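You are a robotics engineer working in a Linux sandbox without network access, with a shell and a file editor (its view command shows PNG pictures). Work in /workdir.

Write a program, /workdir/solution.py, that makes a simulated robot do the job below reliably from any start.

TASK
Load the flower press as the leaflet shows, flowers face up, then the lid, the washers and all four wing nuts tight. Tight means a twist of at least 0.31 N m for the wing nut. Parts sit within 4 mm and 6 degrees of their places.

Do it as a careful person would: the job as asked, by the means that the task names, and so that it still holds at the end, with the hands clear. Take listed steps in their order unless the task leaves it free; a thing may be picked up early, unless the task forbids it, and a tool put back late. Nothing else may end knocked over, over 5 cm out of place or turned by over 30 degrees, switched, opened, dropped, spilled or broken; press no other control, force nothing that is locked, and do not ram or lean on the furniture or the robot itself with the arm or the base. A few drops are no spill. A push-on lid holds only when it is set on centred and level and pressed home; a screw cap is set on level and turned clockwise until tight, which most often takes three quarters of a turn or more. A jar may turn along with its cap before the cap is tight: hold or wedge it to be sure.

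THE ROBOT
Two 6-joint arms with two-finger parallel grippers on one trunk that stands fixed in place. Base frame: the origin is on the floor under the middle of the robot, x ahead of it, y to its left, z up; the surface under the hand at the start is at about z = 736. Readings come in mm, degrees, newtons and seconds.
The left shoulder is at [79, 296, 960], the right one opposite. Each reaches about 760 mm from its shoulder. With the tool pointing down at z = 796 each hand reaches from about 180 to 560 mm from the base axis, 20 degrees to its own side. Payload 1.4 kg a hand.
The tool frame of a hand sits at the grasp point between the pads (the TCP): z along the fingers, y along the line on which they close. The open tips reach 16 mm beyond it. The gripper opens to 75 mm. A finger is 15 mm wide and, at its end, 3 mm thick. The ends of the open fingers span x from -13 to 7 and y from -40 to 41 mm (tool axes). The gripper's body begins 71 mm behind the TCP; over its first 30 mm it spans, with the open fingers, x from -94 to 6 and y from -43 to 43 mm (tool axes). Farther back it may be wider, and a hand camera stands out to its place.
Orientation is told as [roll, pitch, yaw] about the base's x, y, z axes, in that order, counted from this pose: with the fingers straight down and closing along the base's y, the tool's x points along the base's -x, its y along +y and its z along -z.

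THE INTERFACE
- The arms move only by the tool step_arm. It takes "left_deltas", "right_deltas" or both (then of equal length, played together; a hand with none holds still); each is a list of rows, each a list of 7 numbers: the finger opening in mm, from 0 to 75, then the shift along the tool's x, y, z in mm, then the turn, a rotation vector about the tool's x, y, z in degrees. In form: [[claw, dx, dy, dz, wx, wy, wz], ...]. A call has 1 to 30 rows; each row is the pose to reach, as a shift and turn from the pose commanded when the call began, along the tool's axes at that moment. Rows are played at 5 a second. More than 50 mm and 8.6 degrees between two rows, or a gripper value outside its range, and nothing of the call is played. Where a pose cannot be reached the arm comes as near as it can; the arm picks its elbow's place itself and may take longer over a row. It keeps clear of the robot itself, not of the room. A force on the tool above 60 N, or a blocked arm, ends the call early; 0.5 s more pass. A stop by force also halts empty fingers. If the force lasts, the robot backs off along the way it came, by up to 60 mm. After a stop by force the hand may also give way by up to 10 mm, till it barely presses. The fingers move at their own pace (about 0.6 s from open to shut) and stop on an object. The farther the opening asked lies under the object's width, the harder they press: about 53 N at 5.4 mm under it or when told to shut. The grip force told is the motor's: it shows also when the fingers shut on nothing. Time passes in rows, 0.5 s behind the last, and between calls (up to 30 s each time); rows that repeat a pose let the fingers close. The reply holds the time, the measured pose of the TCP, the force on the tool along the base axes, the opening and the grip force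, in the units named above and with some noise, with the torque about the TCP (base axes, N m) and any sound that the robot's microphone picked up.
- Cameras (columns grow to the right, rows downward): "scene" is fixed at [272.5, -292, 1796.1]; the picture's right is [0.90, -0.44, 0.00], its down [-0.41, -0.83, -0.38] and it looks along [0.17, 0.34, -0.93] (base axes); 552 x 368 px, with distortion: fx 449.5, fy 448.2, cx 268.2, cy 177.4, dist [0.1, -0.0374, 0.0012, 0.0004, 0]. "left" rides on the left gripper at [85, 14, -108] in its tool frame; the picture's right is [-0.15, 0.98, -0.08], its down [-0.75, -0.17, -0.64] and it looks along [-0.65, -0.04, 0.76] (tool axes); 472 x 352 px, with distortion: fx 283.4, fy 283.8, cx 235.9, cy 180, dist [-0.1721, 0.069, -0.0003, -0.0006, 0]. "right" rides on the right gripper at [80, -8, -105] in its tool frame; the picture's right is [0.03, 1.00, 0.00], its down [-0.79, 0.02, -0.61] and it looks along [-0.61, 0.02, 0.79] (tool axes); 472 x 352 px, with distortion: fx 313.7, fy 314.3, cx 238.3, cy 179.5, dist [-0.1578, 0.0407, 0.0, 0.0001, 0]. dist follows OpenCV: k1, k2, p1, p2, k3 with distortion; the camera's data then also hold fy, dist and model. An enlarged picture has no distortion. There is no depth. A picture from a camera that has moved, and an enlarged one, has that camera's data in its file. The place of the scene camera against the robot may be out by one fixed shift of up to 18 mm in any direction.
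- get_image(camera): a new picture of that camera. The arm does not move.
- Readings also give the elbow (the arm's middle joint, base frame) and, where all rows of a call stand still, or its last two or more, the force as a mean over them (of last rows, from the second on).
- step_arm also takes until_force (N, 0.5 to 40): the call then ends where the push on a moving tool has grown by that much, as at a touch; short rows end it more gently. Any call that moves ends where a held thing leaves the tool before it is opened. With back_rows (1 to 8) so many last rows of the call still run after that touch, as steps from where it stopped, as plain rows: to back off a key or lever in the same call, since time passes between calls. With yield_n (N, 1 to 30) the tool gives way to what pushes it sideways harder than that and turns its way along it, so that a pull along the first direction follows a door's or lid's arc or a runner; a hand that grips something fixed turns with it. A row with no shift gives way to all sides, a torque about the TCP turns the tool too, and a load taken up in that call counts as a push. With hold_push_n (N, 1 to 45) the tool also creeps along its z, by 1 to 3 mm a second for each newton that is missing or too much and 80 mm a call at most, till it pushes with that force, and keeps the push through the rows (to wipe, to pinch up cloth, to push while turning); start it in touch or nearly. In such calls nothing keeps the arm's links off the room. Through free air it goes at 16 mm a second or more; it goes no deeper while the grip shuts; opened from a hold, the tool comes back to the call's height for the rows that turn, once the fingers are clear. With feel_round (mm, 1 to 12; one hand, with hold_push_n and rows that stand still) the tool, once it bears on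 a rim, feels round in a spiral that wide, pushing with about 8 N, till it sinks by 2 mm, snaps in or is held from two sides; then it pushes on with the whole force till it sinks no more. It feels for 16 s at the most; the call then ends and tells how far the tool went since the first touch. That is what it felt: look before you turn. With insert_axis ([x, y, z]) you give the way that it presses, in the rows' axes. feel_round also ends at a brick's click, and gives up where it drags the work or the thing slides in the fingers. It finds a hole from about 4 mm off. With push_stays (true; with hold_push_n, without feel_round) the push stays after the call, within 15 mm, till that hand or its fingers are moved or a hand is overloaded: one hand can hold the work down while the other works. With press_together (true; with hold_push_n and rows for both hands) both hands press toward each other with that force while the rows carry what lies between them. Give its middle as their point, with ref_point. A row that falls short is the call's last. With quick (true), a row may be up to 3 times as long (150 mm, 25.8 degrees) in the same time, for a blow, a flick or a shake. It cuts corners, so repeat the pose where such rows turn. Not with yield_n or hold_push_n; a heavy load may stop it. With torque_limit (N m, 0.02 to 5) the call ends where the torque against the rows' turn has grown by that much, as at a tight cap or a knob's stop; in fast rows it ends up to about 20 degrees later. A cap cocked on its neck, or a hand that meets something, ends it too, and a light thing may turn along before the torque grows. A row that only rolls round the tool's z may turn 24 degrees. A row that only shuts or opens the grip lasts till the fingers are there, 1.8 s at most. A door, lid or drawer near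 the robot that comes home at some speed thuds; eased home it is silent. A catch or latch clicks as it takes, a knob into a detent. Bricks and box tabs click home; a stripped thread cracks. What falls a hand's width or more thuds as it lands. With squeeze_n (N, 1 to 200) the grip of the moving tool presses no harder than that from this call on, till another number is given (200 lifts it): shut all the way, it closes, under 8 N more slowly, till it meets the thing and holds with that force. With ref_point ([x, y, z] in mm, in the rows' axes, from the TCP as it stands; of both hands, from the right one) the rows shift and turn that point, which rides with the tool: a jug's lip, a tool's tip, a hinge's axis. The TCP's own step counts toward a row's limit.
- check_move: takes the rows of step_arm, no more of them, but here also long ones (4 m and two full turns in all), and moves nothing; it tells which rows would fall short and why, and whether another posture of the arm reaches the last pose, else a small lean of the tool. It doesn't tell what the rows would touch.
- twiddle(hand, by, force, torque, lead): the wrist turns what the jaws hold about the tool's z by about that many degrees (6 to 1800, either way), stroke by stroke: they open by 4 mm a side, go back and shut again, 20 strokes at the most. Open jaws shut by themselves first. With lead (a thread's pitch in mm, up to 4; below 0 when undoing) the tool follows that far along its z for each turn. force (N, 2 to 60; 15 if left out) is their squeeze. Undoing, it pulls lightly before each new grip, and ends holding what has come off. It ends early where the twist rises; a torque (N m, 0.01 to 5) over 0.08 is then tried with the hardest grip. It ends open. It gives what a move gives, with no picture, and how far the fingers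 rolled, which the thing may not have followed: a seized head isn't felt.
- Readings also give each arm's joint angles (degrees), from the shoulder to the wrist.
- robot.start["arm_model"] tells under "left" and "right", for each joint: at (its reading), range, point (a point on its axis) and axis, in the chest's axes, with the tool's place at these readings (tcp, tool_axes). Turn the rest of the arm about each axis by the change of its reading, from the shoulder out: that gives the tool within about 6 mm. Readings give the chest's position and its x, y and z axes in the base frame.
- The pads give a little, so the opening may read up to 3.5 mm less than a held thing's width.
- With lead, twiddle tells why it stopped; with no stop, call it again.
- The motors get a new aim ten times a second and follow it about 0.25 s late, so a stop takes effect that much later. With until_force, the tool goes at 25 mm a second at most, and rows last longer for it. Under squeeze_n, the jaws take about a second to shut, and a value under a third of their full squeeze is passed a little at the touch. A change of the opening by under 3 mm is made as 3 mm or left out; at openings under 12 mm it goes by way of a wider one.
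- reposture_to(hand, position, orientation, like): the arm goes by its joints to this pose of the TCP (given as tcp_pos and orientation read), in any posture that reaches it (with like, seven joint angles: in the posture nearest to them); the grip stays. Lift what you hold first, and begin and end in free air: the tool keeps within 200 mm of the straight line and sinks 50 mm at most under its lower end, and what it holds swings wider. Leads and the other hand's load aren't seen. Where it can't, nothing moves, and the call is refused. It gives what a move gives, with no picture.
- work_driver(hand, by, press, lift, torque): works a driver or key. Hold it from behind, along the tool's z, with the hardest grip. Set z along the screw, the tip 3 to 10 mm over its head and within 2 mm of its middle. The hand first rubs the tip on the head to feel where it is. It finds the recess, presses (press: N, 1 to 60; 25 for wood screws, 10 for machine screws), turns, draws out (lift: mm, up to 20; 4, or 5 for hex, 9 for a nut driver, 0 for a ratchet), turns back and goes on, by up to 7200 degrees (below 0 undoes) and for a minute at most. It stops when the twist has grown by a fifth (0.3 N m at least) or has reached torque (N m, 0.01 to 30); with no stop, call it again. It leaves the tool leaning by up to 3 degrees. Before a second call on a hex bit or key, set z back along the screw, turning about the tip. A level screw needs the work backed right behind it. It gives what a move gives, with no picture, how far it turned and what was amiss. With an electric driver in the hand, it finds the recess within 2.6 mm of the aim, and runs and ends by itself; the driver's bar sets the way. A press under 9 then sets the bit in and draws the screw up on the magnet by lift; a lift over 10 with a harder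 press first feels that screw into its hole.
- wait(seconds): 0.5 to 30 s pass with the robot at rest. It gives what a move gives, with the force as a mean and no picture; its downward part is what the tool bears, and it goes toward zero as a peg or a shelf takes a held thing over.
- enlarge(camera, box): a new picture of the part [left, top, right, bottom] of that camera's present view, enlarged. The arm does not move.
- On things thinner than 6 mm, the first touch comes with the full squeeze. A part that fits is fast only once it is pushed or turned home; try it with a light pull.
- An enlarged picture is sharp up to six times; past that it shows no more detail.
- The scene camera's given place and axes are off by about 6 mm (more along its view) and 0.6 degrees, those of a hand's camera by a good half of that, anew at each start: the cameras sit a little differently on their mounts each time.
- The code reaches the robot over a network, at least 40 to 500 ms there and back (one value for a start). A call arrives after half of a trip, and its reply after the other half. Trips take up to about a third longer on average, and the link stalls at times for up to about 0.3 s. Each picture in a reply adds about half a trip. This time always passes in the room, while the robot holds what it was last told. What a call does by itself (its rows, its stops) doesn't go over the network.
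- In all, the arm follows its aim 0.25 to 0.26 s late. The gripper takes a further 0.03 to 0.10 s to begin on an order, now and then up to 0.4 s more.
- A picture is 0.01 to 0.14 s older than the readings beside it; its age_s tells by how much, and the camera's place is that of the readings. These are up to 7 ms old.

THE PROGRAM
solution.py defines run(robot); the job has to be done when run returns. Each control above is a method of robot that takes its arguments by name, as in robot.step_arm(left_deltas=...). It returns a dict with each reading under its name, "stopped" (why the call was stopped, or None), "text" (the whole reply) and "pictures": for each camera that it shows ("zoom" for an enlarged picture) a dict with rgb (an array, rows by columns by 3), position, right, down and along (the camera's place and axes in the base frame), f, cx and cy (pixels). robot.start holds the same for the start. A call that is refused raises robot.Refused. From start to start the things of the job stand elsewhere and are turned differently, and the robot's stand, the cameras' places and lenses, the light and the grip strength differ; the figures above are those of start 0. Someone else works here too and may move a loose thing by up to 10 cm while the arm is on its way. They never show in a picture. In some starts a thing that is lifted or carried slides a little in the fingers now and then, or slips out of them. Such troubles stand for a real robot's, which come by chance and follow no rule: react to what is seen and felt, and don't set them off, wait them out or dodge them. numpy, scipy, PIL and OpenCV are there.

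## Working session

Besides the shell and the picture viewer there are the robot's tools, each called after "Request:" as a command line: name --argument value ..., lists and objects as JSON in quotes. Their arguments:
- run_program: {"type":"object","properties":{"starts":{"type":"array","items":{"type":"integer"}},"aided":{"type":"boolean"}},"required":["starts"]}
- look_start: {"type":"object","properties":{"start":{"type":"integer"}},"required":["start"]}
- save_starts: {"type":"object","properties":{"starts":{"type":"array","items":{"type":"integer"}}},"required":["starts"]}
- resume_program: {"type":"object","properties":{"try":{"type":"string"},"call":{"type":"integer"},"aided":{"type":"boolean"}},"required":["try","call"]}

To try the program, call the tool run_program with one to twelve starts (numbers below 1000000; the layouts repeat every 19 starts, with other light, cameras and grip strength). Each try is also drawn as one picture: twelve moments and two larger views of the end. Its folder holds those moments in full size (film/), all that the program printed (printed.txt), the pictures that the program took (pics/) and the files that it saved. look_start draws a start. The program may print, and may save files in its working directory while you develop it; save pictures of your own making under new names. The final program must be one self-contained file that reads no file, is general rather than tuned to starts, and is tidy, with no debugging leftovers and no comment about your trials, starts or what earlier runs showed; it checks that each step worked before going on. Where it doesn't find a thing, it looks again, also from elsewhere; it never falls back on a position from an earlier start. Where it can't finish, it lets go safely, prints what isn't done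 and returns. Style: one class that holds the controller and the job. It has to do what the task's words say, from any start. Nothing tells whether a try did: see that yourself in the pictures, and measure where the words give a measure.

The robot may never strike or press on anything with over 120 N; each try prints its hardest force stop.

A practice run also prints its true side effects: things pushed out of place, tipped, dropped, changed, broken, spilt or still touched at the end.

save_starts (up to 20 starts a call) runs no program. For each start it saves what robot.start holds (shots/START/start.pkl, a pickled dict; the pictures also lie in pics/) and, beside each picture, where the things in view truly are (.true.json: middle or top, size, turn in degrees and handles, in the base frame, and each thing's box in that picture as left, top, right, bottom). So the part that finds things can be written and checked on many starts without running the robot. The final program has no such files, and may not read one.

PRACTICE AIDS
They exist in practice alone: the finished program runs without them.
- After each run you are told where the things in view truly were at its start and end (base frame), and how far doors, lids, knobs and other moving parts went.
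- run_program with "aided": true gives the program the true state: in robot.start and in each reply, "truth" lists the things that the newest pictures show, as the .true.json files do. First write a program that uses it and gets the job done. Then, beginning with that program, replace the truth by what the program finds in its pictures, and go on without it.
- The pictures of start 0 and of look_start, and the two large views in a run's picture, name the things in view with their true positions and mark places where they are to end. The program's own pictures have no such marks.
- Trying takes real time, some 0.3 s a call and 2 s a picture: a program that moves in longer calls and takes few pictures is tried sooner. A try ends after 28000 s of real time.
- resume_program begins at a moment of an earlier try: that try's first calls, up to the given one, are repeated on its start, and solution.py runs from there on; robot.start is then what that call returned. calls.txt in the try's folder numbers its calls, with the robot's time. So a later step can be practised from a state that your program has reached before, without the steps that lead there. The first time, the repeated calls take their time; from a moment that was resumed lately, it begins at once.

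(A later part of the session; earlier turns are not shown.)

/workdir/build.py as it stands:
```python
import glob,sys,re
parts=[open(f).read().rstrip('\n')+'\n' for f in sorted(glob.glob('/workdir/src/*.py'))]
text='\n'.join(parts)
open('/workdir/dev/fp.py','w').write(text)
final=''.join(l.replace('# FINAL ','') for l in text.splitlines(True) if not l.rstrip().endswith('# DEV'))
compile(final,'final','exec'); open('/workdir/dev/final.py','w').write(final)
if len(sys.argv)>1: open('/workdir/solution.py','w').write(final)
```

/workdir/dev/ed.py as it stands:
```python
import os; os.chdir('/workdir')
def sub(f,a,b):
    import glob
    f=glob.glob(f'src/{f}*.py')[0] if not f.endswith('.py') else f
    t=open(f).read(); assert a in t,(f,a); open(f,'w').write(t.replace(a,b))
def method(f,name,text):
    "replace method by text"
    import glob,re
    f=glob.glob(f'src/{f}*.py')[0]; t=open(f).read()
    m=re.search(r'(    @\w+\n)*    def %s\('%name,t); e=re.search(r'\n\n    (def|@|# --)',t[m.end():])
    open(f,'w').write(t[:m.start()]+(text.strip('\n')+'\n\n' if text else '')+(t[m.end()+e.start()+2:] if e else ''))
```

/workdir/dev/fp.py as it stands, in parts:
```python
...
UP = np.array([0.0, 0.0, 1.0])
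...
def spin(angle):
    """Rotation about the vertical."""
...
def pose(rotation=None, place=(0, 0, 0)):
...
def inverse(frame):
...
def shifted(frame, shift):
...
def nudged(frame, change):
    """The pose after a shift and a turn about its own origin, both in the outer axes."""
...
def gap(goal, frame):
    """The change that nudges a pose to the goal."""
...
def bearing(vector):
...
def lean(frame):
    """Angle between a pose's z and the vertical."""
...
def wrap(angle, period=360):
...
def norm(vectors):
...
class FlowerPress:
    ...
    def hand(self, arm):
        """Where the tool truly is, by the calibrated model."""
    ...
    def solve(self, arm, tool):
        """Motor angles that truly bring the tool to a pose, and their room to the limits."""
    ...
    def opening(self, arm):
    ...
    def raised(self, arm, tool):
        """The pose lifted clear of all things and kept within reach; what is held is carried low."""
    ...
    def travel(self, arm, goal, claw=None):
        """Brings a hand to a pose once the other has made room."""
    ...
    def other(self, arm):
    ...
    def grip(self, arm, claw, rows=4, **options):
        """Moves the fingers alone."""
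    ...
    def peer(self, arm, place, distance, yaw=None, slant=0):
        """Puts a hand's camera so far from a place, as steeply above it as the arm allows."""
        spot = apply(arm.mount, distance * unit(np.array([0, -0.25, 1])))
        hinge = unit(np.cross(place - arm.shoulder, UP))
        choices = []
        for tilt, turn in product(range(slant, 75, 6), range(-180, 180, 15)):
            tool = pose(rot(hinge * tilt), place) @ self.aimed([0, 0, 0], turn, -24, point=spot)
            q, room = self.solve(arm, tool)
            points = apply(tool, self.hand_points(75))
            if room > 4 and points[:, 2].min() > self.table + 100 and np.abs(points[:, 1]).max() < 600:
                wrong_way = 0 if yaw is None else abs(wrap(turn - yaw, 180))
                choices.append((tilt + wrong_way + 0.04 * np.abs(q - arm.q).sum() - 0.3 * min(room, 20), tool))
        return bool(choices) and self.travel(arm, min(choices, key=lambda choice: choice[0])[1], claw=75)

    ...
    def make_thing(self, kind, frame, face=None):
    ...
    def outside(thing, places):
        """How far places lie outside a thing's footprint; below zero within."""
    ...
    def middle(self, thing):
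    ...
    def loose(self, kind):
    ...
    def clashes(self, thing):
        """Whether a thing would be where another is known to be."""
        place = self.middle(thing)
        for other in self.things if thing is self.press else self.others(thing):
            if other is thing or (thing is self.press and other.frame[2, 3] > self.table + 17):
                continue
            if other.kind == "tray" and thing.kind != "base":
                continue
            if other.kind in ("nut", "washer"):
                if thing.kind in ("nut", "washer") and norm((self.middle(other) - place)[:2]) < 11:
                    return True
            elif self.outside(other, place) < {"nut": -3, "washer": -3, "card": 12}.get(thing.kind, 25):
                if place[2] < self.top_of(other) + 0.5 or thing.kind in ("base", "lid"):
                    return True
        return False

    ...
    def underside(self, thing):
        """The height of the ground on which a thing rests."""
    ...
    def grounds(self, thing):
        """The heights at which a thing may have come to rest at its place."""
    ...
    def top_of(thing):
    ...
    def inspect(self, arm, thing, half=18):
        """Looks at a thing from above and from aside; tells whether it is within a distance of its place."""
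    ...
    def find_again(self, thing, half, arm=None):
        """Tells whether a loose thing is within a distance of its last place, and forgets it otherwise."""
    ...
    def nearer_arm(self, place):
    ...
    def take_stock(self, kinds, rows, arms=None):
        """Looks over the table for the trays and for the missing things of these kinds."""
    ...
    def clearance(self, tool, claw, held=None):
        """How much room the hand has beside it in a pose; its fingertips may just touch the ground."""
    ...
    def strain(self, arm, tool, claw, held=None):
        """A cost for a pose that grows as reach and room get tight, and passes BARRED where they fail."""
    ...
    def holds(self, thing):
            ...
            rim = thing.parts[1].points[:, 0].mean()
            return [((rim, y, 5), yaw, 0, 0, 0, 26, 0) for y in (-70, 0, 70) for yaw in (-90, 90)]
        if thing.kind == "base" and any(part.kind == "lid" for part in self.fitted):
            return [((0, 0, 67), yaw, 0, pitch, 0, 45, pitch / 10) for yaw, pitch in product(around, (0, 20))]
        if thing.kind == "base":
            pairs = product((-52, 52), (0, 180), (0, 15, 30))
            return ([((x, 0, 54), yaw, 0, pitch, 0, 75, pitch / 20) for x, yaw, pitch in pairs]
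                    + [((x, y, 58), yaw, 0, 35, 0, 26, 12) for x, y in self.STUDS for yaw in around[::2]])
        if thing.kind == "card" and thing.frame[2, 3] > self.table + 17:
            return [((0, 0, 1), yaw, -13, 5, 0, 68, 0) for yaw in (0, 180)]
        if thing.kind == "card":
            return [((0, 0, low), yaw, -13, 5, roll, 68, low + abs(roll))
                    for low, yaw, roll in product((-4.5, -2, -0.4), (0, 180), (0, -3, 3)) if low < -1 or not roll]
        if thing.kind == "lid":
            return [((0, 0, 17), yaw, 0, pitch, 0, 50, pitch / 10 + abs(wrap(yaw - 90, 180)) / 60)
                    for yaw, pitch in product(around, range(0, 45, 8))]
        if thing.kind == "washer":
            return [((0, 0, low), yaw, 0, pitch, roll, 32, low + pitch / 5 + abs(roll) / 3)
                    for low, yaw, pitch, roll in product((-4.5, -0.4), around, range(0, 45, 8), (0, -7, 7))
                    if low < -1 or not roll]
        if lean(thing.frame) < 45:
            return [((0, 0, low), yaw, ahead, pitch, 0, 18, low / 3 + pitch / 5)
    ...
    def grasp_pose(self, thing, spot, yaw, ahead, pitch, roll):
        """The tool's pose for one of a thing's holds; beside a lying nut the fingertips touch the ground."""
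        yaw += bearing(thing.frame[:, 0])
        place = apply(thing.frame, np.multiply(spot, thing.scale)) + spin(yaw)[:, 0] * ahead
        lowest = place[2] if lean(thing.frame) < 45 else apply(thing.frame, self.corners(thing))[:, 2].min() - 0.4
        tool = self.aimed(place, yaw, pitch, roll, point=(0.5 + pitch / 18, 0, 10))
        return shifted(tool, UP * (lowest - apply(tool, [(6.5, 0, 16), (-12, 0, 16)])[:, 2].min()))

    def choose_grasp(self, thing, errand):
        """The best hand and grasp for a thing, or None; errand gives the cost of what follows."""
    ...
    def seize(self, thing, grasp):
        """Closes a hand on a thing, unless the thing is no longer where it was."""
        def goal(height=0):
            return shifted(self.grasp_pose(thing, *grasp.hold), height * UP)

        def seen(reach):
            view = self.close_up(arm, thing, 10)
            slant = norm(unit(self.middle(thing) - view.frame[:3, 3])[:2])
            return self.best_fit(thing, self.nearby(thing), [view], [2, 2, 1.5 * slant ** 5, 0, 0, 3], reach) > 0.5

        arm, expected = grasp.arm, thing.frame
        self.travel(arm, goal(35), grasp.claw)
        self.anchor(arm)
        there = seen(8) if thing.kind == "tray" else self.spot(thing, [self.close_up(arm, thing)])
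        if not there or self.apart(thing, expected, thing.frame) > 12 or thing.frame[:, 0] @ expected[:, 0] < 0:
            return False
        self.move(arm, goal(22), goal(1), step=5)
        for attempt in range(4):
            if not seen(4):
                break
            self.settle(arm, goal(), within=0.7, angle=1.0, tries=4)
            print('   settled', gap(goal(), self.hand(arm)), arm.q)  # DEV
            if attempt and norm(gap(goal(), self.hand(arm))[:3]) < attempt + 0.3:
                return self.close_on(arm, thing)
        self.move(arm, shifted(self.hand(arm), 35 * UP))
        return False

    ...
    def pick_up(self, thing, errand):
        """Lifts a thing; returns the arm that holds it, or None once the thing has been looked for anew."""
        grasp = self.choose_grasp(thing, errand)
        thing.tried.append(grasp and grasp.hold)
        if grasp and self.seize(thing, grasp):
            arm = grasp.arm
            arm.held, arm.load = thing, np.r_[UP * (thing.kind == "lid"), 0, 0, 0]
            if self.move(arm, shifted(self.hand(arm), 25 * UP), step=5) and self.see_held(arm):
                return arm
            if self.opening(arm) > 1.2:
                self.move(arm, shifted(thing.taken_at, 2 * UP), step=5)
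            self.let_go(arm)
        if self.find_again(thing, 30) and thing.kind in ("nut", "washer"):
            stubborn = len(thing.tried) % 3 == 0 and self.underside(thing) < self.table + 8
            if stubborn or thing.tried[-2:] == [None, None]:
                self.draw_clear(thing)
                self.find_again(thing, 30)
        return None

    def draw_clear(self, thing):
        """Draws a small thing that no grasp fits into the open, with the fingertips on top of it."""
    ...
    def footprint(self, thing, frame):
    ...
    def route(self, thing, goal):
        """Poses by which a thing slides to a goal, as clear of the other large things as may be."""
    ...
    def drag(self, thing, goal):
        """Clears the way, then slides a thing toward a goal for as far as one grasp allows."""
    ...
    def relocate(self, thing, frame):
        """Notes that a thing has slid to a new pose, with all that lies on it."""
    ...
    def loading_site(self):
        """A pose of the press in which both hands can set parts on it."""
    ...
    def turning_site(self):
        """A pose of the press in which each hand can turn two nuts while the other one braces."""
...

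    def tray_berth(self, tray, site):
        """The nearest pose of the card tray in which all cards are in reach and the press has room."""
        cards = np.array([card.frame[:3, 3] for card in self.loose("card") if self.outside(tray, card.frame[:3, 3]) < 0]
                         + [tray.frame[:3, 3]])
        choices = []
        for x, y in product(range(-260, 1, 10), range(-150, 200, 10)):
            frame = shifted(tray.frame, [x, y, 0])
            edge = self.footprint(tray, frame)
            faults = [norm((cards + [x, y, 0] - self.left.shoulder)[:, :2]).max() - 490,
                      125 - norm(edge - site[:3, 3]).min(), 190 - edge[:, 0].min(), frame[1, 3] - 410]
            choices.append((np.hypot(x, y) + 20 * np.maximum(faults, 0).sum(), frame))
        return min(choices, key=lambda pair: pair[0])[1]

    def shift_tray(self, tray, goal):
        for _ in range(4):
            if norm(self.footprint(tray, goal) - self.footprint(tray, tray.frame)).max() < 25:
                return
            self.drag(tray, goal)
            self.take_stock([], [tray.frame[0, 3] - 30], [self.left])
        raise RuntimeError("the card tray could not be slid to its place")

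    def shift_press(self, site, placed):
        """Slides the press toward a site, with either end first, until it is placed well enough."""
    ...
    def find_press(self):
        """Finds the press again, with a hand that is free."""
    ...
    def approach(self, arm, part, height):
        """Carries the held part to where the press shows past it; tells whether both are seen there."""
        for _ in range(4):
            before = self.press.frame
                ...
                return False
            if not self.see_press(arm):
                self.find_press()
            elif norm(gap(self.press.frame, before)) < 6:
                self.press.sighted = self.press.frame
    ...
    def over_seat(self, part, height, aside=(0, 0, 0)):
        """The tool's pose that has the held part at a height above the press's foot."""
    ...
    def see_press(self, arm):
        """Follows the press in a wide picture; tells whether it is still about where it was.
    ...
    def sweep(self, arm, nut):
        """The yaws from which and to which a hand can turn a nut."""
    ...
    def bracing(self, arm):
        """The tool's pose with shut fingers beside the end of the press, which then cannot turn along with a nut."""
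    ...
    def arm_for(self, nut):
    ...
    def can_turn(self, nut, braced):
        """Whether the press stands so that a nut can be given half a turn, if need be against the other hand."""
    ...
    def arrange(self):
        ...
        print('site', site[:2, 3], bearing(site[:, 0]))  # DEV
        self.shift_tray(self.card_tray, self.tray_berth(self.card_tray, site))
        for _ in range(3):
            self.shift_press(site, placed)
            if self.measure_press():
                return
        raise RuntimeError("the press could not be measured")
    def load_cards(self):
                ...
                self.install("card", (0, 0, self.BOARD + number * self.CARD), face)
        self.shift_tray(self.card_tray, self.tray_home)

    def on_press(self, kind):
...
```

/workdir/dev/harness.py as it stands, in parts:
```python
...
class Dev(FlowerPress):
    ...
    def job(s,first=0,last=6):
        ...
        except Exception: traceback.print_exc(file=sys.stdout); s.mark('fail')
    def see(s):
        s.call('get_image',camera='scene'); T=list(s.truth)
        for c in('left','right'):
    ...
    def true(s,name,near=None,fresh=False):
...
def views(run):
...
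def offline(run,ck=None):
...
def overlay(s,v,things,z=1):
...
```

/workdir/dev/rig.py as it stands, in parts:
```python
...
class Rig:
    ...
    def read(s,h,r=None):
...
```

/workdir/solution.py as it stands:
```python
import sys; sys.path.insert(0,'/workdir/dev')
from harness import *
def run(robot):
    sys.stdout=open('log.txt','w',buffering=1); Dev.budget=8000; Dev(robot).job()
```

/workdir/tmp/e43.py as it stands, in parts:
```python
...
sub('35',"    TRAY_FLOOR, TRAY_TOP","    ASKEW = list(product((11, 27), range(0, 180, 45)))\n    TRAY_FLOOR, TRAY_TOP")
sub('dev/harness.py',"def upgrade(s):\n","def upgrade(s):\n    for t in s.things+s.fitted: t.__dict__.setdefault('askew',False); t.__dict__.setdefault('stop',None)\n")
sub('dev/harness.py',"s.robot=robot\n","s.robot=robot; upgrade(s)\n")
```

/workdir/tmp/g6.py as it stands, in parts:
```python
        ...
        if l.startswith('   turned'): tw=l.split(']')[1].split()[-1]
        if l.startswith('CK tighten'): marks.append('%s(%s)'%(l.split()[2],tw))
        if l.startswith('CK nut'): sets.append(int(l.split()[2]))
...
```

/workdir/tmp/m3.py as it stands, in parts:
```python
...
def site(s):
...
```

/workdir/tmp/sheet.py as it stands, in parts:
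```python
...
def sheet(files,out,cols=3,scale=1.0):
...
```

View /workdir/tmp/s.png

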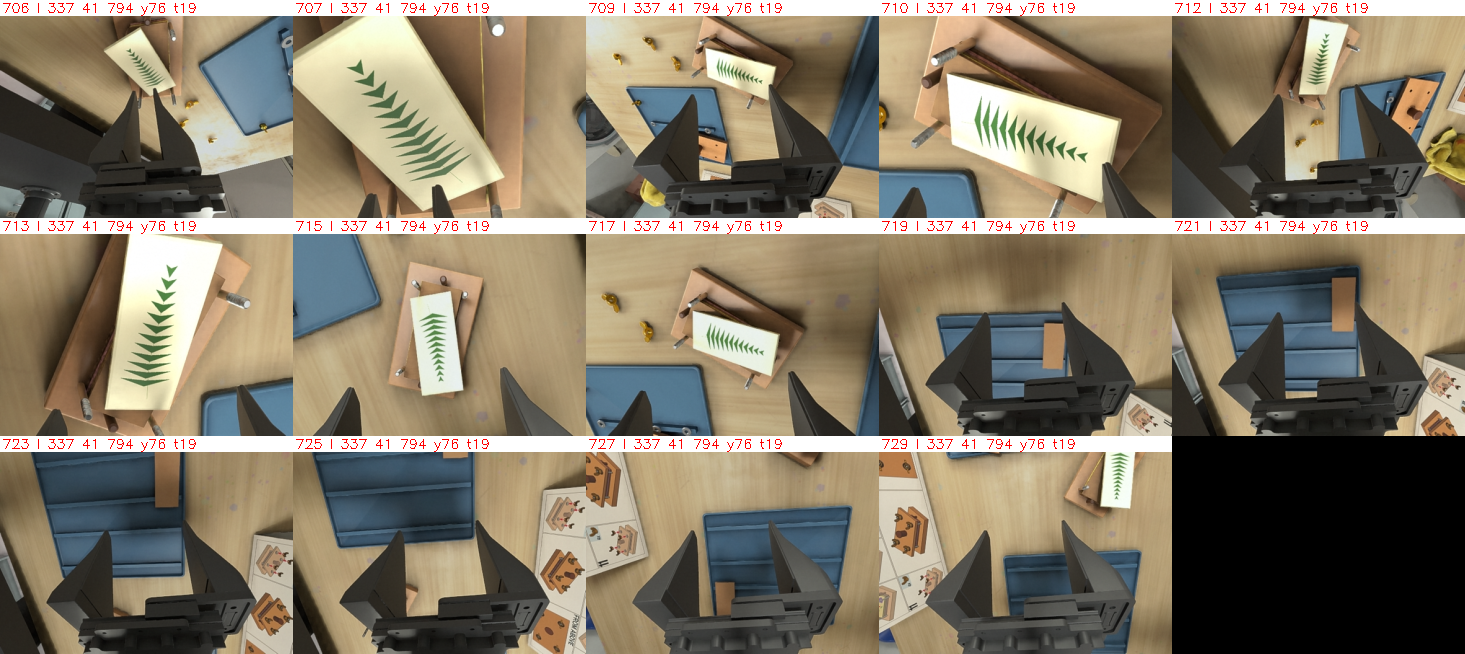

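```bash
cd /workdir && sed -n 246,262p runs/033_start32/log.txt | cut -c1-330; cat > tmp/g8.py <<'E'
import sys,re,time; sys.path.insert(0,'/workdir/dev'); sys.path.insert(0,'/workdir/tmp')
from harness import *
from sheet import sheet
run='033_start32'; V=views(run); s=offline(run,676)
card=[c for c in s.loose('card') if c.face=='fern'][0]
card.frame=s.press.frame@pose(None,[0,0,85]); vs=iter([V[715],V[717]])
s.peer=lambda *a:True; s.close_up=lambda *a:next(vs)
t=time.time(); print(s.inspect(s.left,card,50),s.middle(card),bearing(card.frame[:,0]),lean(card.frame),time.time()-t, s.grounds(card))
sheet([overlay(s,V[n],[card],1) for n in(715,717,707,710,713)],'/workdir/tmp/s.png',3)
pickle.dump(card.frame,open('tmp/askew.pkl','wb'))
E
python3 tmp/g8.py
```

```text
grasp card [376.35 282.14 754.72] ('left', [(0, 0, -4.5), 0, -13, 5, 0], 68, '1.3')
   spot card 0.65 0.97 [373.97 266.9  755.75] -83 0
   spot card 0.72 0.94 [373.51 266.37 755.4 ] -83 0
grasp card [373.51 266.37 755.4 ] ('left', [(0, 0, -4.5), 180, -13, 5, 0], 68, '1.6')
   spot card 0.74 0.91 [374.3  267.09 755.75] -83 0
   settled [-0.53  0.12 -0.53  0.05  0.22  0.09] [  4.62  28.12 122.41  29.7   97.39 101.91]
   settled [-0.63 -0.4  -0.49  0.05  0.22  0.08] [  4.62  28.12 122.41  29.7   97.39 101.91]
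  seized 46.0 [-0.16  0.18  0.49 -0.05 -0.22 -0.38]
   held 0.96 1 [-0.01 -0.02  0.02  0.26 -0.    0.02] 46.0
  [699 step_arm] ['stopped in row 26 (left hand): the held thing left the tool; the commanded pose is now the measured one']
   spot base 0.22 0.70 [336.18  30.39 773.89] 55 0
   support 0.57
  sits False [ 1.86  0.74 -0.24 -0.62  1.58  0.07]
   support 0.54
  sits False [-0.98  3.48  0.07  0.06 -0.95  0.25]
   support 0.47
  sits False [-0.6   1.9   0.   -0.34 -2.2   0.2 ]
   spot card 0.55 0.56 [336.7   44.56 777.06] 73 0
   spot card 0.40 0.49 [333.53  34.17 777.  ] 76 0
   spot card 0.38 0.46 [328.57  16.   776.98] 73 0
   spot card 0.32 0.53 [319.81 -15.93 776.95] 145 0
   spot card 0.32 0.48 [342.83   9.73 776.94] 55 0
   spot card 0.32 0.35 [288.71  53.94 762.11] 76 0
   spot card 0.42 0.46 [340.92  30.83 776.94] 66 0
   spot card 0.40 0.44 [344.92  43.63 777.  ] 66 0
   spot card 0.35 0.40 [333.39  17.3  776.96] 66 0
   spot card 0.34 0.46 [302.5   39.1  776.93] 53 0
   spot card 0.34 0.33 [300.09  40.33 762.11] 71 0
   spot card 0.31 0.34 [292.68  40.99 773.27] 69 0
   askew 0.74 0.92 [334.93  41.15 794.74] 76 18
   askew 0.66 0.92 [335.13  41.19 793.88] -104 18
   askew 0.64 0.65 [335.89  43.74 784.94] -104 6
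   askew 0.64 0.92 [334.91  41.11 794.84] 76 19
   askew 0.56 0.92 [334.89  41.14 794.88] -104 19
   askew 0.54 0.58 [332.84  46.5  808.74] -106 10
   askew 0.53 0.92 [334.86  41.16 794.97] 76 19
   askew 0.52 0.62 [333.48  44.35 804.52] -105 19
   askew 0.52 0.92 [334.81  41.18 795.11] 76 19
   askew 0.51 0.71 [333.41  39.4  798.12] 75 15
   askew 0.49 0.60 [330.69  44.68 823.67] -110 27
   askew 0.49 0.60 [330.71  44.65 823.62] -110 27
True [335.13  41.19 793.88] 76.07798740375144 18.07196626939564 19.974056720733643 [np.float64(756.5541447590128), np.float64(760.257097070099), np.float64(763.9600699318827), np.float64(767.6630410110482), np.float64(771.3660136307412), np.float64(775.0689818552507), np.float64(739.7516960209721)]
```

View /workdir/tmp/s.png

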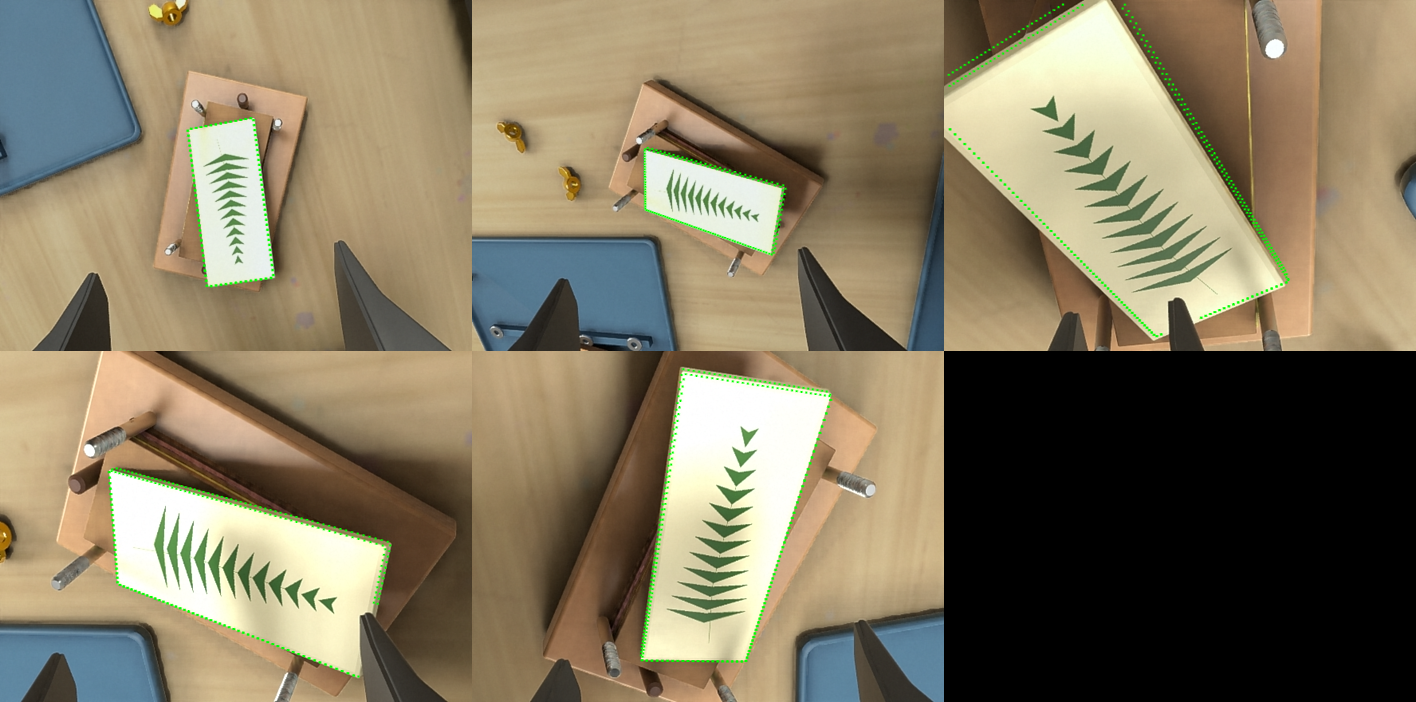

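```bash
cd /workdir && cat > tmp/e44.py <<'E'
import sys; sys.path.insert(0,'/workdir/dev')
from ed import *
sub('60','''        if thing.kind == "card" and thing.frame[2, 3] > self.table + 17:
''','''        if thing.kind == "card" and thing.askew:
            return [((0, 0, low), yaw, ahead, pitch, 0, claw, low + abs(ahead + 13) / 5 + abs(pitch - 5) / 3)
                    for low, yaw, ahead, pitch, claw in product((-4.5, -0.4), (0, 180), (-13, 0, -26), (5, -10, 20), (68, 60))]
        if thing.kind == "card" and thing.frame[2, 3] > self.table + 17:
''')
sub('60','''            return [((0, 0, low), yaw, -13, 5, roll, 68, low + abs(roll))
                    for low, yaw, roll in product((-4.5, -2, -0.4), (0, 180), (0, -3, 3)) if low < -1 or not roll]
''','''            return [((0, 0, low), yaw, -13, pitch, roll, 68, low + abs(roll) + abs(pitch - 5))
                    for low, yaw, pitch, roll in product((-4.5, -2, -0.4), (0, 180), (5, -10, 20), (0, -3, 3))
                    if low < -1 or not roll]
''')
sub('60','''        yaw += bearing(thing.frame[:, 0])
''','''        if thing.askew:
            return thing.frame @ self.grasp_pose(self.make_thing(thing.kind, np.eye(4)), spot, yaw, ahead, pitch, roll)
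        yaw += bearing(thing.frame[:, 0])
''')
sub('60','there = seen(8) if thing.kind == "tray" else','there = seen(8) if thing.kind == "tray" or thing.askew else')
sub('55','''                if place[2] < self.top_of(other) + 0.5 or thing.kind in ("base", "lid"):
''','''                above = {"base": np.inf, "lid": 22 if other.kind == "base" else 12}.get(thing.kind, 0.5)
                if place[2] < self.top_of(other) + above:
''')
sub('80','''        if not self.see_press(arm):
            self.find_press()
        part.frame = seat''','''        if not (self.see_press(arm) or self.inspect(arm, self.press, 40 if yaw is None else 110)):
            return False
        part.frame = seat''')
sub('70','''                      125 - norm(edge - site[:3, 3]).min(), 190 - edge[:, 0].min(), frame[1, 3] - 410]
''','''                      125 - norm(edge - site[:3, 3]).min(), 190 - edge[:, 0].min(), frame[1, 3] - 410,
                      5 * (20 - self.outside(self.press, edge).min())]
''')
method('70','shift_tray','''    def shift_tray(self, goal):
        """Slides the card tray toward a pose, for as long as that brings it nearer."""
        tray, before = self.card_tray, np.inf
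        for attempt in range(4):
            off = norm(self.footprint(tray, goal) - self.footprint(tray, tray.frame)).max()
            if off < 25 or (attempt > 1 and off > before - 8):
                return
            before = off
            self.drag(tray, goal)
            self.take_stock([], [tray.frame[0, 3] - 30], [self.left])
''')
sub('70','def tray_berth(self, tray, site):','def tray_berth(self, site):')
sub('70','''has room."""
        cards =''','''has room."""
        tray = self.card_tray
        cards =''')
sub('90',"self.shift_tray(self.card_tray, self.tray_berth(self.card_tray, site))","self.shift_tray(self.tray_berth(site))")
sub('90',"self.shift_tray(self.card_tray, self.tray_home)","self.shift_tray(self.tray_home)")
sub('90','''            self.shift_press(site, placed)
''','''            self.shift_press(site, placed)
            self.shift_tray(self.tray_berth(self.press.frame))
''')
E
python3 tmp/e44.py; python3 build.py; cat > tmp/g9.py <<'E'
import sys,re,time; sys.path.insert(0,'/workdir/dev')
from harness import *
import glob
seen=set()
for run in sorted(glob.glob('runs/033_*')+glob.glob('runs/029_*')+glob.glob('runs/028_*'))[::-1]:
    k=int(run.split('start')[1])
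    L=[l for l in open(run+'/log.txt') if 'CK STEP get_to_know' in l]
    if not L: continue
    s=offline(run[5:],L[0].split()[-3]); site=s.loading_site(); t=s.card_tray; b=s.tray_berth(site)
    msg='%2d press %s %3.0f tray %s -> %s gap %.0f'%(k,s.press.frame[:2,3].round(),bearing(s.press.frame[:,0])%180,t.frame[:2,3].round(),b[:2,3].round(),s.outside(s.press,s.footprint(t,b)).min())
    r=s.route(t,b); msg+=' route %.0f'%min(s.outside(s.press,s.footprint(t,f)).min() for f in r)
    s.relocate(t,b); goal=site @ pose(spin(180 * (site[:, 0] @ s.press.frame[:, 0] < 0)))
    r=s.route(s.press,goal); msg+=' | press route %.0f'%min(s.outside(t,s.footprint(s.press,f)).min() for f in r)
    s.press.frame=goal; b=s.tray_berth(goal); print(msg,'site',site[:2,3],'then',(b-t.frame)[:2,3])
E
python3 tmp/g9.py
```

```text
37 press [512. 123.]  84 tray [504. 375.] -> [424. 375.] gap 41 route 30 | press route 23 site [330.  50.] then [0. 0.]
36 press [513.  98.]  19 tray [561. 341.] -> [421. 341.] gap 27 route 16 | press route 21 site [340. -10.] then [0. 0.]
35 press [541. 163.] 103 tray [469. 411.] -> [399. 401.] gap 41 route 28 | press route 15 site [340.  50.] then [0. 0.]
34 press [544. 101.]  72 tray [544. 369.] -> [414. 369.] gap 31 route 31 | press route 13 site [340. -10.] then [0. 0.]
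33 press [488. -82.] 169 tray [507. 216.] -> [417. 286.] gap 151 route 75 | press route 42 site [340. -10.] then [0. 0.]
32 press [511.  91.]   8 tray [535. 334.] -> [405. 334.] gap 27 route 21 | press route 31 site [340.  30.] then [0. 0.]
31 press [528. 165.] 153 tray [549. 419.] -> [409. 409.] gap 27 route 27 | press route 43 site [330.  50.] then [0. 0.]
30 press [502. 182.]  23 tray [475. 444.] -> [365. 404.] gap 21 route 19 | press route 22 site [315. -10.] then [0. 0.]
26 press [553. -40.]   7 tray [515. 241.] -> [425. 281.] gap 116 route 73 | press route 46 site [340. -10.] then [0. 0.]
24 press [522.  19.]  22 tray [547. 307.] -> [427. 337.] gap 125 route 79 | press route 102 site [340. -10.] then [0. 0.]
23 press [514.  18.]  96 tray [547. 272.] -> [427. 282.] gap 21 route 19 | press route 21 site [340. -10.] then [0. 0.]
21 press [500.  84.]  74 tray [510. 333.] -> [400. 363.] gap 27 route 17 | press route 24 site [335. -10.] then [0. 0.]
 9 press [555.  89.]  10 tray [527. 307.] -> [427. 327.] gap 50 route 23 | press route 52 site [340. -10.] then [0. 0.]
 7 press [553. -40.]   7 tray [515. 242.] -> [415. 272.] gap 112 route 77 | press route 38 site [340. -10.] then [0. 0.]
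18 press [512. 123.]  84 tray [504. 376.] -> [424. 376.] gap 43 route 32 | press route 16 site [335.  60.] then [0. 0.]
17 press [512.  98.]  19 tray [563. 341.] -> [423. 341.] gap 27 route 26 | press route 20 site [340. -10.] then [0. 0.]
16 press [541. 165.] 103 tray [469. 411.] -> [389. 401.] gap 46 route 31 | press route 29 site [335.  40.] then [0. 0.]
15 press [544. 104.]  72 tray [544. 369.] -> [414. 369.] gap 30 route 30 | press route 13 site [340. -10.] then [0. 0.]
14 press [488. -80.] 170 tray [506. 217.] -> [416. 287.] gap 150 route 74 | press route 43 site [340. -10.] then [0. 0.]
13 press [508.  92.]   8 tray [535. 334.] -> [415. 334.] gap 25 route 21 | press route 29 site [335.  20.] then [0. 0.]
12 press [528. 166.] 153 tray [550. 419.] -> [410. 409.] gap 27 route 27 | press route 43 site [330.  50.] then [0. 0.]
11 press [502. 184.]  23 tray [475. 444.] -> [355. 404.] gap 22 route 19 | press route 23 site [315. -10.] then [0. 0.]
10 press [517.  21.] 104 tray [554. 277.] -> [414. 297.] gap 26 route 20 | press route 27 site [340. -10.] then [0. 0.]
 0 press [548. 102.]  51 tray [583. 371.] -> [403. 361.] gap 28 route 21 | press route -0 site [335. -10.] then [0. 0.]
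 8 press [528.  -8.] 179 tray [525. 309.] -> [425. 299.] gap 112 route 112 | press route 65 site [340. -10.] then [0. 0.]
 6 press [519.  40.] 130 tray [535. 299.] -> [425. 309.] gap 29 route 27 | press route 30 site [340. -10.] then [0. 0.]
 5 press [521.  21.]  22 tray [547. 309.] -> [417. 309.] gap 97 route 78 | press route 76 site [340. -10.] then [0. 0.]
 4 press [513.  19.]  96 tray [548. 273.] -> [428. 293.] gap 30 route 27 | press route 30 site [340. -10.] then [0. 0.]
 3 press [529.  97.]   5 tray [514. 375.] -> [424. 335.] gap 50 route 50 | press route 53 site [340. -10.] then [0. 0.]
 2 press [501.  84.]  74 tray [509. 333.] -> [399. 363.] gap 28 route 17 | press route 25 site [335. -10.] then [0. 0.]
 1 press [533.  25.]  73 tray [527. 273.] -> [417. 283.] gap 24 route 23 | press route 27 site [340. -10.] then [0. 0.]
 0 press [548. 102.]  51 tray [583. 372.] -> [403. 362.] gap 28 route 22 | press route 1 site [335. -10.] then [0. 0.]
```

```bash
cd /workdir && cat > tmp/e45.py <<'E'
import sys; sys.path.insert(0,'/workdir/dev')
from ed import *
sub('60','''        if self.find_again(thing, 30) and thing.kind in ("nut", "washer"):
            stubborn = len(thing.tried) % 3 == 0 and self.underside(thing) < self.table + 8
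            if stubborn or thing.tried[-2:] == [None, None]:
                self.draw_clear(thing)
                self.find_again(thing, 30)
''','''        if self.find_again(thing, 30):
            barred = thing.tried[-2:] == [None, None]
            stubborn = len(thing.tried) % 3 == 0 and self.underside(thing) < self.table + 8
            if thing.kind in ("nut", "washer") and (barred or stubborn):
                self.draw_clear(thing)
                self.find_again(thing, 30)
            elif thing.kind == "card" and barred:
                self.shift_tray(self.tray_berth(self.press.frame))
''')
sub('dev/harness.py',"    def see(s):\n",'''    faults=()
    def lower_onto_studs(s,arm,part):
        for f in s.faults:
            if f[0]==part.kind and f[1]==len(s.on_press(part.kind)):
                s.faults=[g for g in s.faults if g is not f]; print('FAULT',f)
                end=s.over_seat(part,s.STUD_TOP*s.scale+10); here=s.hand(arm)
                goal=nudged(here,gap(end,here)*f[2]) if f[2]<1 else end
                goal=nudged(goal,np.r_[s.press.frame[:3,:3]@[f[3],f[4],0],0,0,f[5]])
                s.travel(arm,goal if f[2]==1 else s.raised(arm,goal))
                s.grip(arm,max(20,s.opening(arm)+10)); s.grip(arm,0,6); part.frame=s.hand(arm)@part.grip
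                return False
        return super().lower_onto_studs(arm,part)
    def see(s):
''')
E
python3 tmp/e45.py; python3 build.py; cat >> tmp/g8.py <<'E'
seats=s.seats('card',(0,0,39.25),'fern')
def errand(arm,thing,grip): return min(s.strain(arm,shifted(s.press.frame@seat@inverse(grip),7*UP),60,thing) for seat in seats)
g=s.choose_grasp(card,errand); t=s.grasp_pose(card,*g.hold); print(lean(t),s.solve(g.arm,t),s.clearance(t,g.claw))
E
python3 tmp/g8.py | tail -3; cat tmp/t2.py | head -30; cat src/40_calibrate.py | sed -n 1,80p
```

```text
True [335.13  41.19 793.88] 76.07798740375144 18.07196626939564 19.417314529418945 [np.float64(756.5541447590128), np.float64(760.257097070099), np.float64(763.9600699318827), np.float64(767.6630410110482), np.float64(771.3660136307412), np.float64(775.0689818552507), np.float64(739.7516960209721)]
grasp card [335.13  41.19 793.88] ('right', [(0, 0, -4.5), 0, -13, 5, 0], 68, '1.1')
156.92803396960755 (array([ 48.46,  33.83, 103.45,  21.46,  79.36, -25.83]), np.float64(32.54872813656741)) 10.923626109280681
import sys; sys.path.insert(0,'/workdir/dev')
from mock import *
s=offline(sys.argv[1],int(sys.argv[2])); Dev.budget=1e9
for t in s.fitted+s.things: t.rests=[(0,0)]
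Z={id(n):62.0 for n in s.on_press('nut')}
class M(Mock):
    def nut(m,a):
        T=s.hand(a); p=apply(T,(0,0,16))
        for n in s.on_press('nut'):
            c=apply(s.press.frame,n.seat[:3,3])
            if norm((c-p)[:2])<6 and p[2]<c[2]+9 and m.claw[a.name]<10: return n
    def width(m,a): return 12.4 if m.nut(a) else m.claw[a.name]
    def twist(m,a):
        n=m.nut(a)
        if not n: return 0.05
        z=Z[id(n)]; return 0.06+max(0,59.65-z)*0.486+max(0,58.7-z)*360*0.03
    def moved(m,a,T0,T1):
        n=m.nut(a)
        if n: Z[id(n)]+=gap(T1,T0)[5]/360
s.robot=M(s)
s.look=lambda *a,**k:None; s.see_press=lambda v:True; s.mark=lambda n:print('MARK',n,s.n,s.now['time_s'])
def see_nut(arm,nut):
    nut.seat[2,3]=Z[id(nut)]*s.scale; nut.frame=s.press.frame@nut.seat; print('see',Z[id(nut)]); return True
s.see_nut=see_nut
frames={}
def drag(th,goal):
    for a in sorted(s.arms,key=lambda a:-lean(s.hand(a))): s.park(a)
    s.press.frame=goal@pose(spin(float(sys.argv[3]))); print('DRAG',goal[:3,3],bearing(goal[:,0]),s.n); frames[s.n]=s.press.frame
frames[0]=s.press.frame
s.drag=drag; s.find_press=lambda:None; s.tell=lambda *a:None
    # ------------------------------------------------------------------ calibration

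    # x, distance from the middle, height of the tool, yaw inward, pitch, roll
    TOUR = [(230, 300, 200, 0, -12, 0), (290, 230, 190, 25, -12, 0), (320, 170, 170, 55, -12, 8),
            (280, 120, 150, 90, -5, -10), (310, 70, 150, 115, -15, 10), (290, 10, 130, 135, 0, -8),
            (320, 110, 100, 85, -15, -12), (260, 30, 110, 55, 5, 15), (220, 130, 90, 15, -20, -10),
            (280, 100, 140, -20, -15, 12), (290, 170, 100, -55, 0, -12), (260, 220, 150, -80, -20, 10),
            (330, 260, 120, -100, -10, -12), (260, 330, 90, -50, -25, 0), (250, 310, 110, 0, -5, 15),
            (320, 350, 100, 50, -15, -15), (430, 330, 130, 85, -5, 12), (380, 220, 170, 100, 0, 0)]
    FINGER_MARK = np.array([6.6, 1.4, 12.2])
    MAP_CORNER = np.array([110.0, -520.0])
    MAP_SHAPE = (520, 1160)

    def calibrate(self):
        """Finds the arms' true geometry, the cameras' mounts and the table's height.

        Both hands photograph the table from many postures; its grain has to agree in all pictures.
        """
        views, marks = [], []
        for arm in self.arms:
            self.anchor(arm)
            self.park(arm)
        for arm in self.arms:
            for number, (x, y, height, yaw, pitch, roll) in enumerate(self.TOUR):
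                place = [x, y * arm.side, self.table + height]
                self.swing(arm, self.aimed(place, -yaw * arm.side, pitch, roll * arm.side), claw=75)
                views.append(self.look(arm))
                if number in (6, 8, 11):
                    for side in (-1, 1):
                        mark = (self.FINGER_MARK + [0, self.opening(arm) / 2, 0]) * [1, side, 1]
                        view = self.look(arm, apply(self.hand(arm), self.around(mark, 16)))
                        marks.append((view, mark))
            self.park(arm)
        self.fit_arms(views, marks)
        self.learn_table_tone(views + [self.look()])

    def learn_table_tone(self, views):
        """Notes the colour in which each camera shows the bare table."""
        spots = np.array(list(product(range(180, 340, 8), range(-380, 500, 8), [self.table])))
        for name in self.lenses:
            tones = np.vstack([self.sample(self.tone(view), self.project(view, spots[self.in_sight(view, spots)]))
                               for view in views if view.name == name])
            tones = tones[(tones[:, 2] > 4.5) & (tones[:, 2] < 5.4)]
            if len(tones):
                self.table_tone[name] = np.median(tones, axis=0)

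    def find_fingertip(self, view, mark):
        """Direction in the camera's axes to the end of a dark finger before a light ground."""
        grey = blur(view.rgb.astype(np.float32).mean(2), 1.0)
        level = cv2.threshold(grey.astype(np.uint8), 0, 1, cv2.THRESH_OTSU)[0]
        along = unit(np.diff(self.project(view, apply(view.tool, [mark, mark + [1, 0, 0.5]])), axis=0))[0]
        scale = view.f / 150
        for _ in range(2):
            labels = ndimage.label(grey < level)[0]
            if not labels[-1].any():
                return None
            finger = np.argwhere(labels == np.bincount(labels[-1])[1:].argmax() + 1)[:, ::-1]
            end = finger[finger @ along > (finger @ along).max() - scale].mean(0)
            patch = cv2.getRectSubPix(grey, (int(10 * scale),) * 2, tuple(end))
            dark, light = np.percentile(patch, [8, 70])
            level = (dark + light) / 2
        if light < dark + 25 or norm(end - self.project(view, apply(view.tool, mark))) > 14 * scale:
            return None
        return (end - view.centre) / view.f

    def grain(self, view, coarse):
        """The table's grain and paint specks as seen from above, and where the table shows."""
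        plane = pose(None, [*self.MAP_CORNER, self.table])
        flat = self.rectify(view, plane, self.MAP_SHAPE, 1.0).astype(np.float32)
        rows, columns = np.ogrid[:flat.shape[0], :flat.shape[1]]
        under = view.frame[:2, 3] - self.MAP_CORNER
        tone = np.log(flat + 10)
        light, warmth = tone.mean(2), blur(tone[..., 0] - tone[..., 2], 1.5)
        bare = (np.hypot(rows - under[0], columns - under[1]) < 360) & (flat[..., 2] < 250) & (light > 4.2)
        likely = bare & (light > 4.8) & (warmth > -0.05)
        if likely.sum() < 500:
            return np.zeros_like(flat, np.float16), np.zeros_like(bare)
        bare &= np.abs(warmth - np.median(warmth[likely])) < 0.22
        bare &= (np.abs(blur(light, 1) - blur(light, 3)) < 0.06) & (light > np.median(light[likely]) - 0.7)
        bare = cv2.erode(bare.astype(np.float32), np.ones((9, 9)))
```

```bash
cd /workdir && python3 tmp/t2.py 029_start0 1232 0 2>&1 | grep -v "turned\|^see\|hub" | tail -22 | cut -c1-200; cat > tmp/g10.py <<'E'
import sys; sys.path.insert(0,'/workdir/dev')
from harness import *
s=offline('033_start24',1220)
def travel(arm,t,claw=None):
    s.t=t; return True
s.travel=travel
for x in(170,200,230,260,300):
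    out=[]
    for y in(-400,-250,-100,0,80,200,400):
        p=np.array([x,y,s.table+8]); a=s.nearer_arm(p)
        for d,yaw,sl in((295,90,0),(295,0,24)):
            ok=s.peer(a,p,d,yaw,sl); c=(s.t@a.mount)[:3,3]
            out.append('%d,%d'%(c[0],c[2]) if ok else '--')
    print(x,*out)
import glob
for k in(23,26,30,31,33,34,35,36,37):
    run=f'033_start{k}'; L=[l for l in open('runs/'+run+'/log.txt') if 'CK tighten' in l]
    s=offline(run,L[0].split()[-3]); s.press.frame=s.turning_site(); print(k,s.press.frame[:2,3],[(bool(s.can_turn(n,True)),int(np.subtract(*s.sweep(s.arm_for(n),n)))) for n in s.on_press('nut')],['%.1f'%s.solve(a,s.bracing(a))[1] for a in s.arms])
E
python3 tmp/g10.py
```

```text
MARK run_down 1263 1639.3000000000015
MARK run_down 1292 1706.5000000000027
MARK run_down 1323 1782.1000000000038
MARK run_down 1359 1865.1000000000054
DRAG [345.     0.   736.23] 105.00000000000001 1361
  stop True 0.1
MARK tighten 1414 1985.7000000000062
  stop True 0.1
MARK tighten 1464 2091.3000000000065
  stop True 0.1
MARK tighten 1514 2201.500000000007
  stop True 0.2
MARK tighten 1562 2299.5000000000077
  check True 0.0 0
  check True 0.0 0
  check True 0.0 0
  check True 0.0 0
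hands [(np.float64(32.068100479206215), 1529), (np.float64(32.178507560874785), 1548), (np.float64(32.25856132846223), 1529)]
press [(np.float64(-2.5709639879704014), 1342, 'right'), (np.float64(-2.5696591668845272), 1335, 'right'), (np.float64(-2.569068562174998), 1349, 'right'), (np.float64(-2.5672817138104804), 1356, 'rig
170 206,1044 -- 206,1044 -- 191,1043 133,1011 161,1045 -- 161,1045 -- 161,1045 -- 161,1045 --
200 236,1044 120,1032 236,1044 107,1022 219,1044 152,1013 182,1045 137,1013 182,1045 -- 196,1045 -- 182,1045 --
230 260,1044 145,1032 260,1044 135,1023 245,1045 173,1014 211,1045 159,1012 211,1045 145,1012 236,1045 -- 211,1045 114,1019
260 290,1044 171,1031 290,1044 163,1023 269,1046 196,1015 242,1045 181,1012 253,1044 168,1012 274,1045 141,1013 245,1045 140,1018
300 330,1044 207,1031 330,1044 202,1024 269,1044 229,1017 276,1039 213,1012 285,1045 200,1012 314,1045 178,1013 314,1045 177,1018
23 [355.   0.] [(True, 234), (True, 231), (True, 231), (True, 231)] ['21.8', '40.4']
26 [355.   0.] [(True, 234), (True, 231), (True, 234), (True, 234)] ['24.7', '37.7']
30 [340.   0.] [(True, 234), (True, 234), (True, 234), (True, 234)] ['20.8', '17.6']
31 [335.   0.] [(True, 234), (True, 231), (True, 231), (True, 234)] ['24.7', '17.2']
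33 [355.   0.] [(True, 231), (True, 231), (True, 231), (True, 234)] ['26.4', '39.7']
34 [350.   0.] [(True, 234), (True, 231), (True, 231), (True, 234)] ['21.4', '40.7']
35 [340.   0.] [(True, 234), (True, 234), (True, 234), (True, 234)] ['20.3', '15.3']
36 [345.  30.] [(True, 234), (True, 231), (True, 234), (True, 231)] ['30.3', '28.1']
37 [335.   0.] [(True, 234), (True, 231), (True, 231), (True, 234)] ['21.1', '17.3']
```

```bash
cd /workdir && cat > tmp/e46.py <<'E'
import sys; sys.path.insert(0,'/workdir/dev')
from ed import *
sub('30',"for tilt, turn in product(range(slant, 75, 6), range(-180, 180, 15)):","for tilt, turn in product((*range(slant, 75, 6), -slant), range(-180, 180, 15)):")
sub('30',"""                choices.append((tilt + wrong_way + 0.04 * np.abs(q - arm.q).sum() - 0.3 * min(room, 20), tool))
""","""                cost = abs(tilt) + wrong_way + 25 * (tilt < 0) + 50 * ((tool @ arm.mount)[0, 3] < self.TRUNK_FRONT)
                choices.append((cost + 0.04 * np.abs(q - arm.q).sum() - 0.3 * min(room, 20), tool))
""")
E
python3 tmp/e46.py; python3 build.py; python3 tmp/g10.py | head -5; cat > solution.py <<'E'
import sys; sys.path.insert(0,'/workdir/dev')
from harness import *
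import fcntl
PLANS=[(),(),(),(),
 [('card',2,1,10,12,20),('washer',1,1,-10,-8,0)],
 [('card',0,1,0,3,0),('lid',0,1,3,3,0)],
 [('card',1,1,0,65,0),('nut',0,1,-12,-6,0)],
 [('card',0,0.12,0,0,0),('lid',0,1,-10,45,0)],
 [('card',3,0.55,0,0,0),('nut',1,1,5,0,0)],
 [('card',4,1,25,-8,-12),('lid',0,0.5,0,0,0)],
 [('lid',0,1,40,0,5),('washer',0,1,6,3,0)],
 [('card',5,1,0,25,5),('washer',2,0.4,0,0,0)]]
def run(robot):
    sys.stdout=open('log.txt','w',buffering=1); Dev.budget=10500; Dev.between=1600; d=Dev(robot)
    b=d.true('base')[0]; k={(548,102):0,(533,25):4,(501,84):1,(529,97):5,(521,21):2,(519,40):6,(528,-8):7,(555,89):8,(517,21):9,(528,166):10,(508,92):11,(512,123):3}
    yaws={0:51,4:73,1:74,5:5,2:22,6:130,7:179,8:10,9:104,10:153,11:8,3:84}
    i=min(k.items(),key=lambda e:norm(np.subtract(e[0],b['centre'][:2]))+abs(wrap(yaws[e[1]]-b['yaw'],180)))[1]
    d.faults=PLANS[i]; print('PLAN',i,d.faults); d.job()
E
rm -rf src_034; cp -r src src_034; python3 -c "
import sys; sys.path.insert(0,'dev')
import ast; ast.parse(open('solution.py').read())
from harness import *
s=offline('033_start24'); print(s.true('base'))"
```

```text
170 206,1044 292,1006 206,1044 264,1030 191,1043 133,1011 161,1045 192,1023 161,1045 204,1024 161,1045 240,1026 161,1045 259,1014
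200 236,1044 120,1032 236,1044 107,1022 219,1044 152,1013 182,1045 137,1013 182,1045 245,1025 196,1045 279,1025 182,1045 302,1014
230 260,1044 145,1032 260,1044 135,1023 245,1045 173,1014 211,1045 168,1013 211,1045 145,1012 236,1045 350,1014 211,1045 114,1019
260 290,1044 171,1031 290,1044 170,1027 269,1046 196,1015 242,1045 181,1012 253,1044 168,1012 274,1045 141,1013 245,1045 140,1018
300 330,1044 207,1031 330,1044 202,1024 269,1044 229,1017 276,1039 213,1012 285,1045 200,1012 314,1045 178,1013 314,1045 177,1018
[{'name': 'flower press base', 'centre': [514.0, 19.0, 778.0], 'size': [150.0, 90.0, 69.0], 'yaw': -158.0, 'tilt': 0, 'foot_top_z': [744.0, 813.0]}]
```

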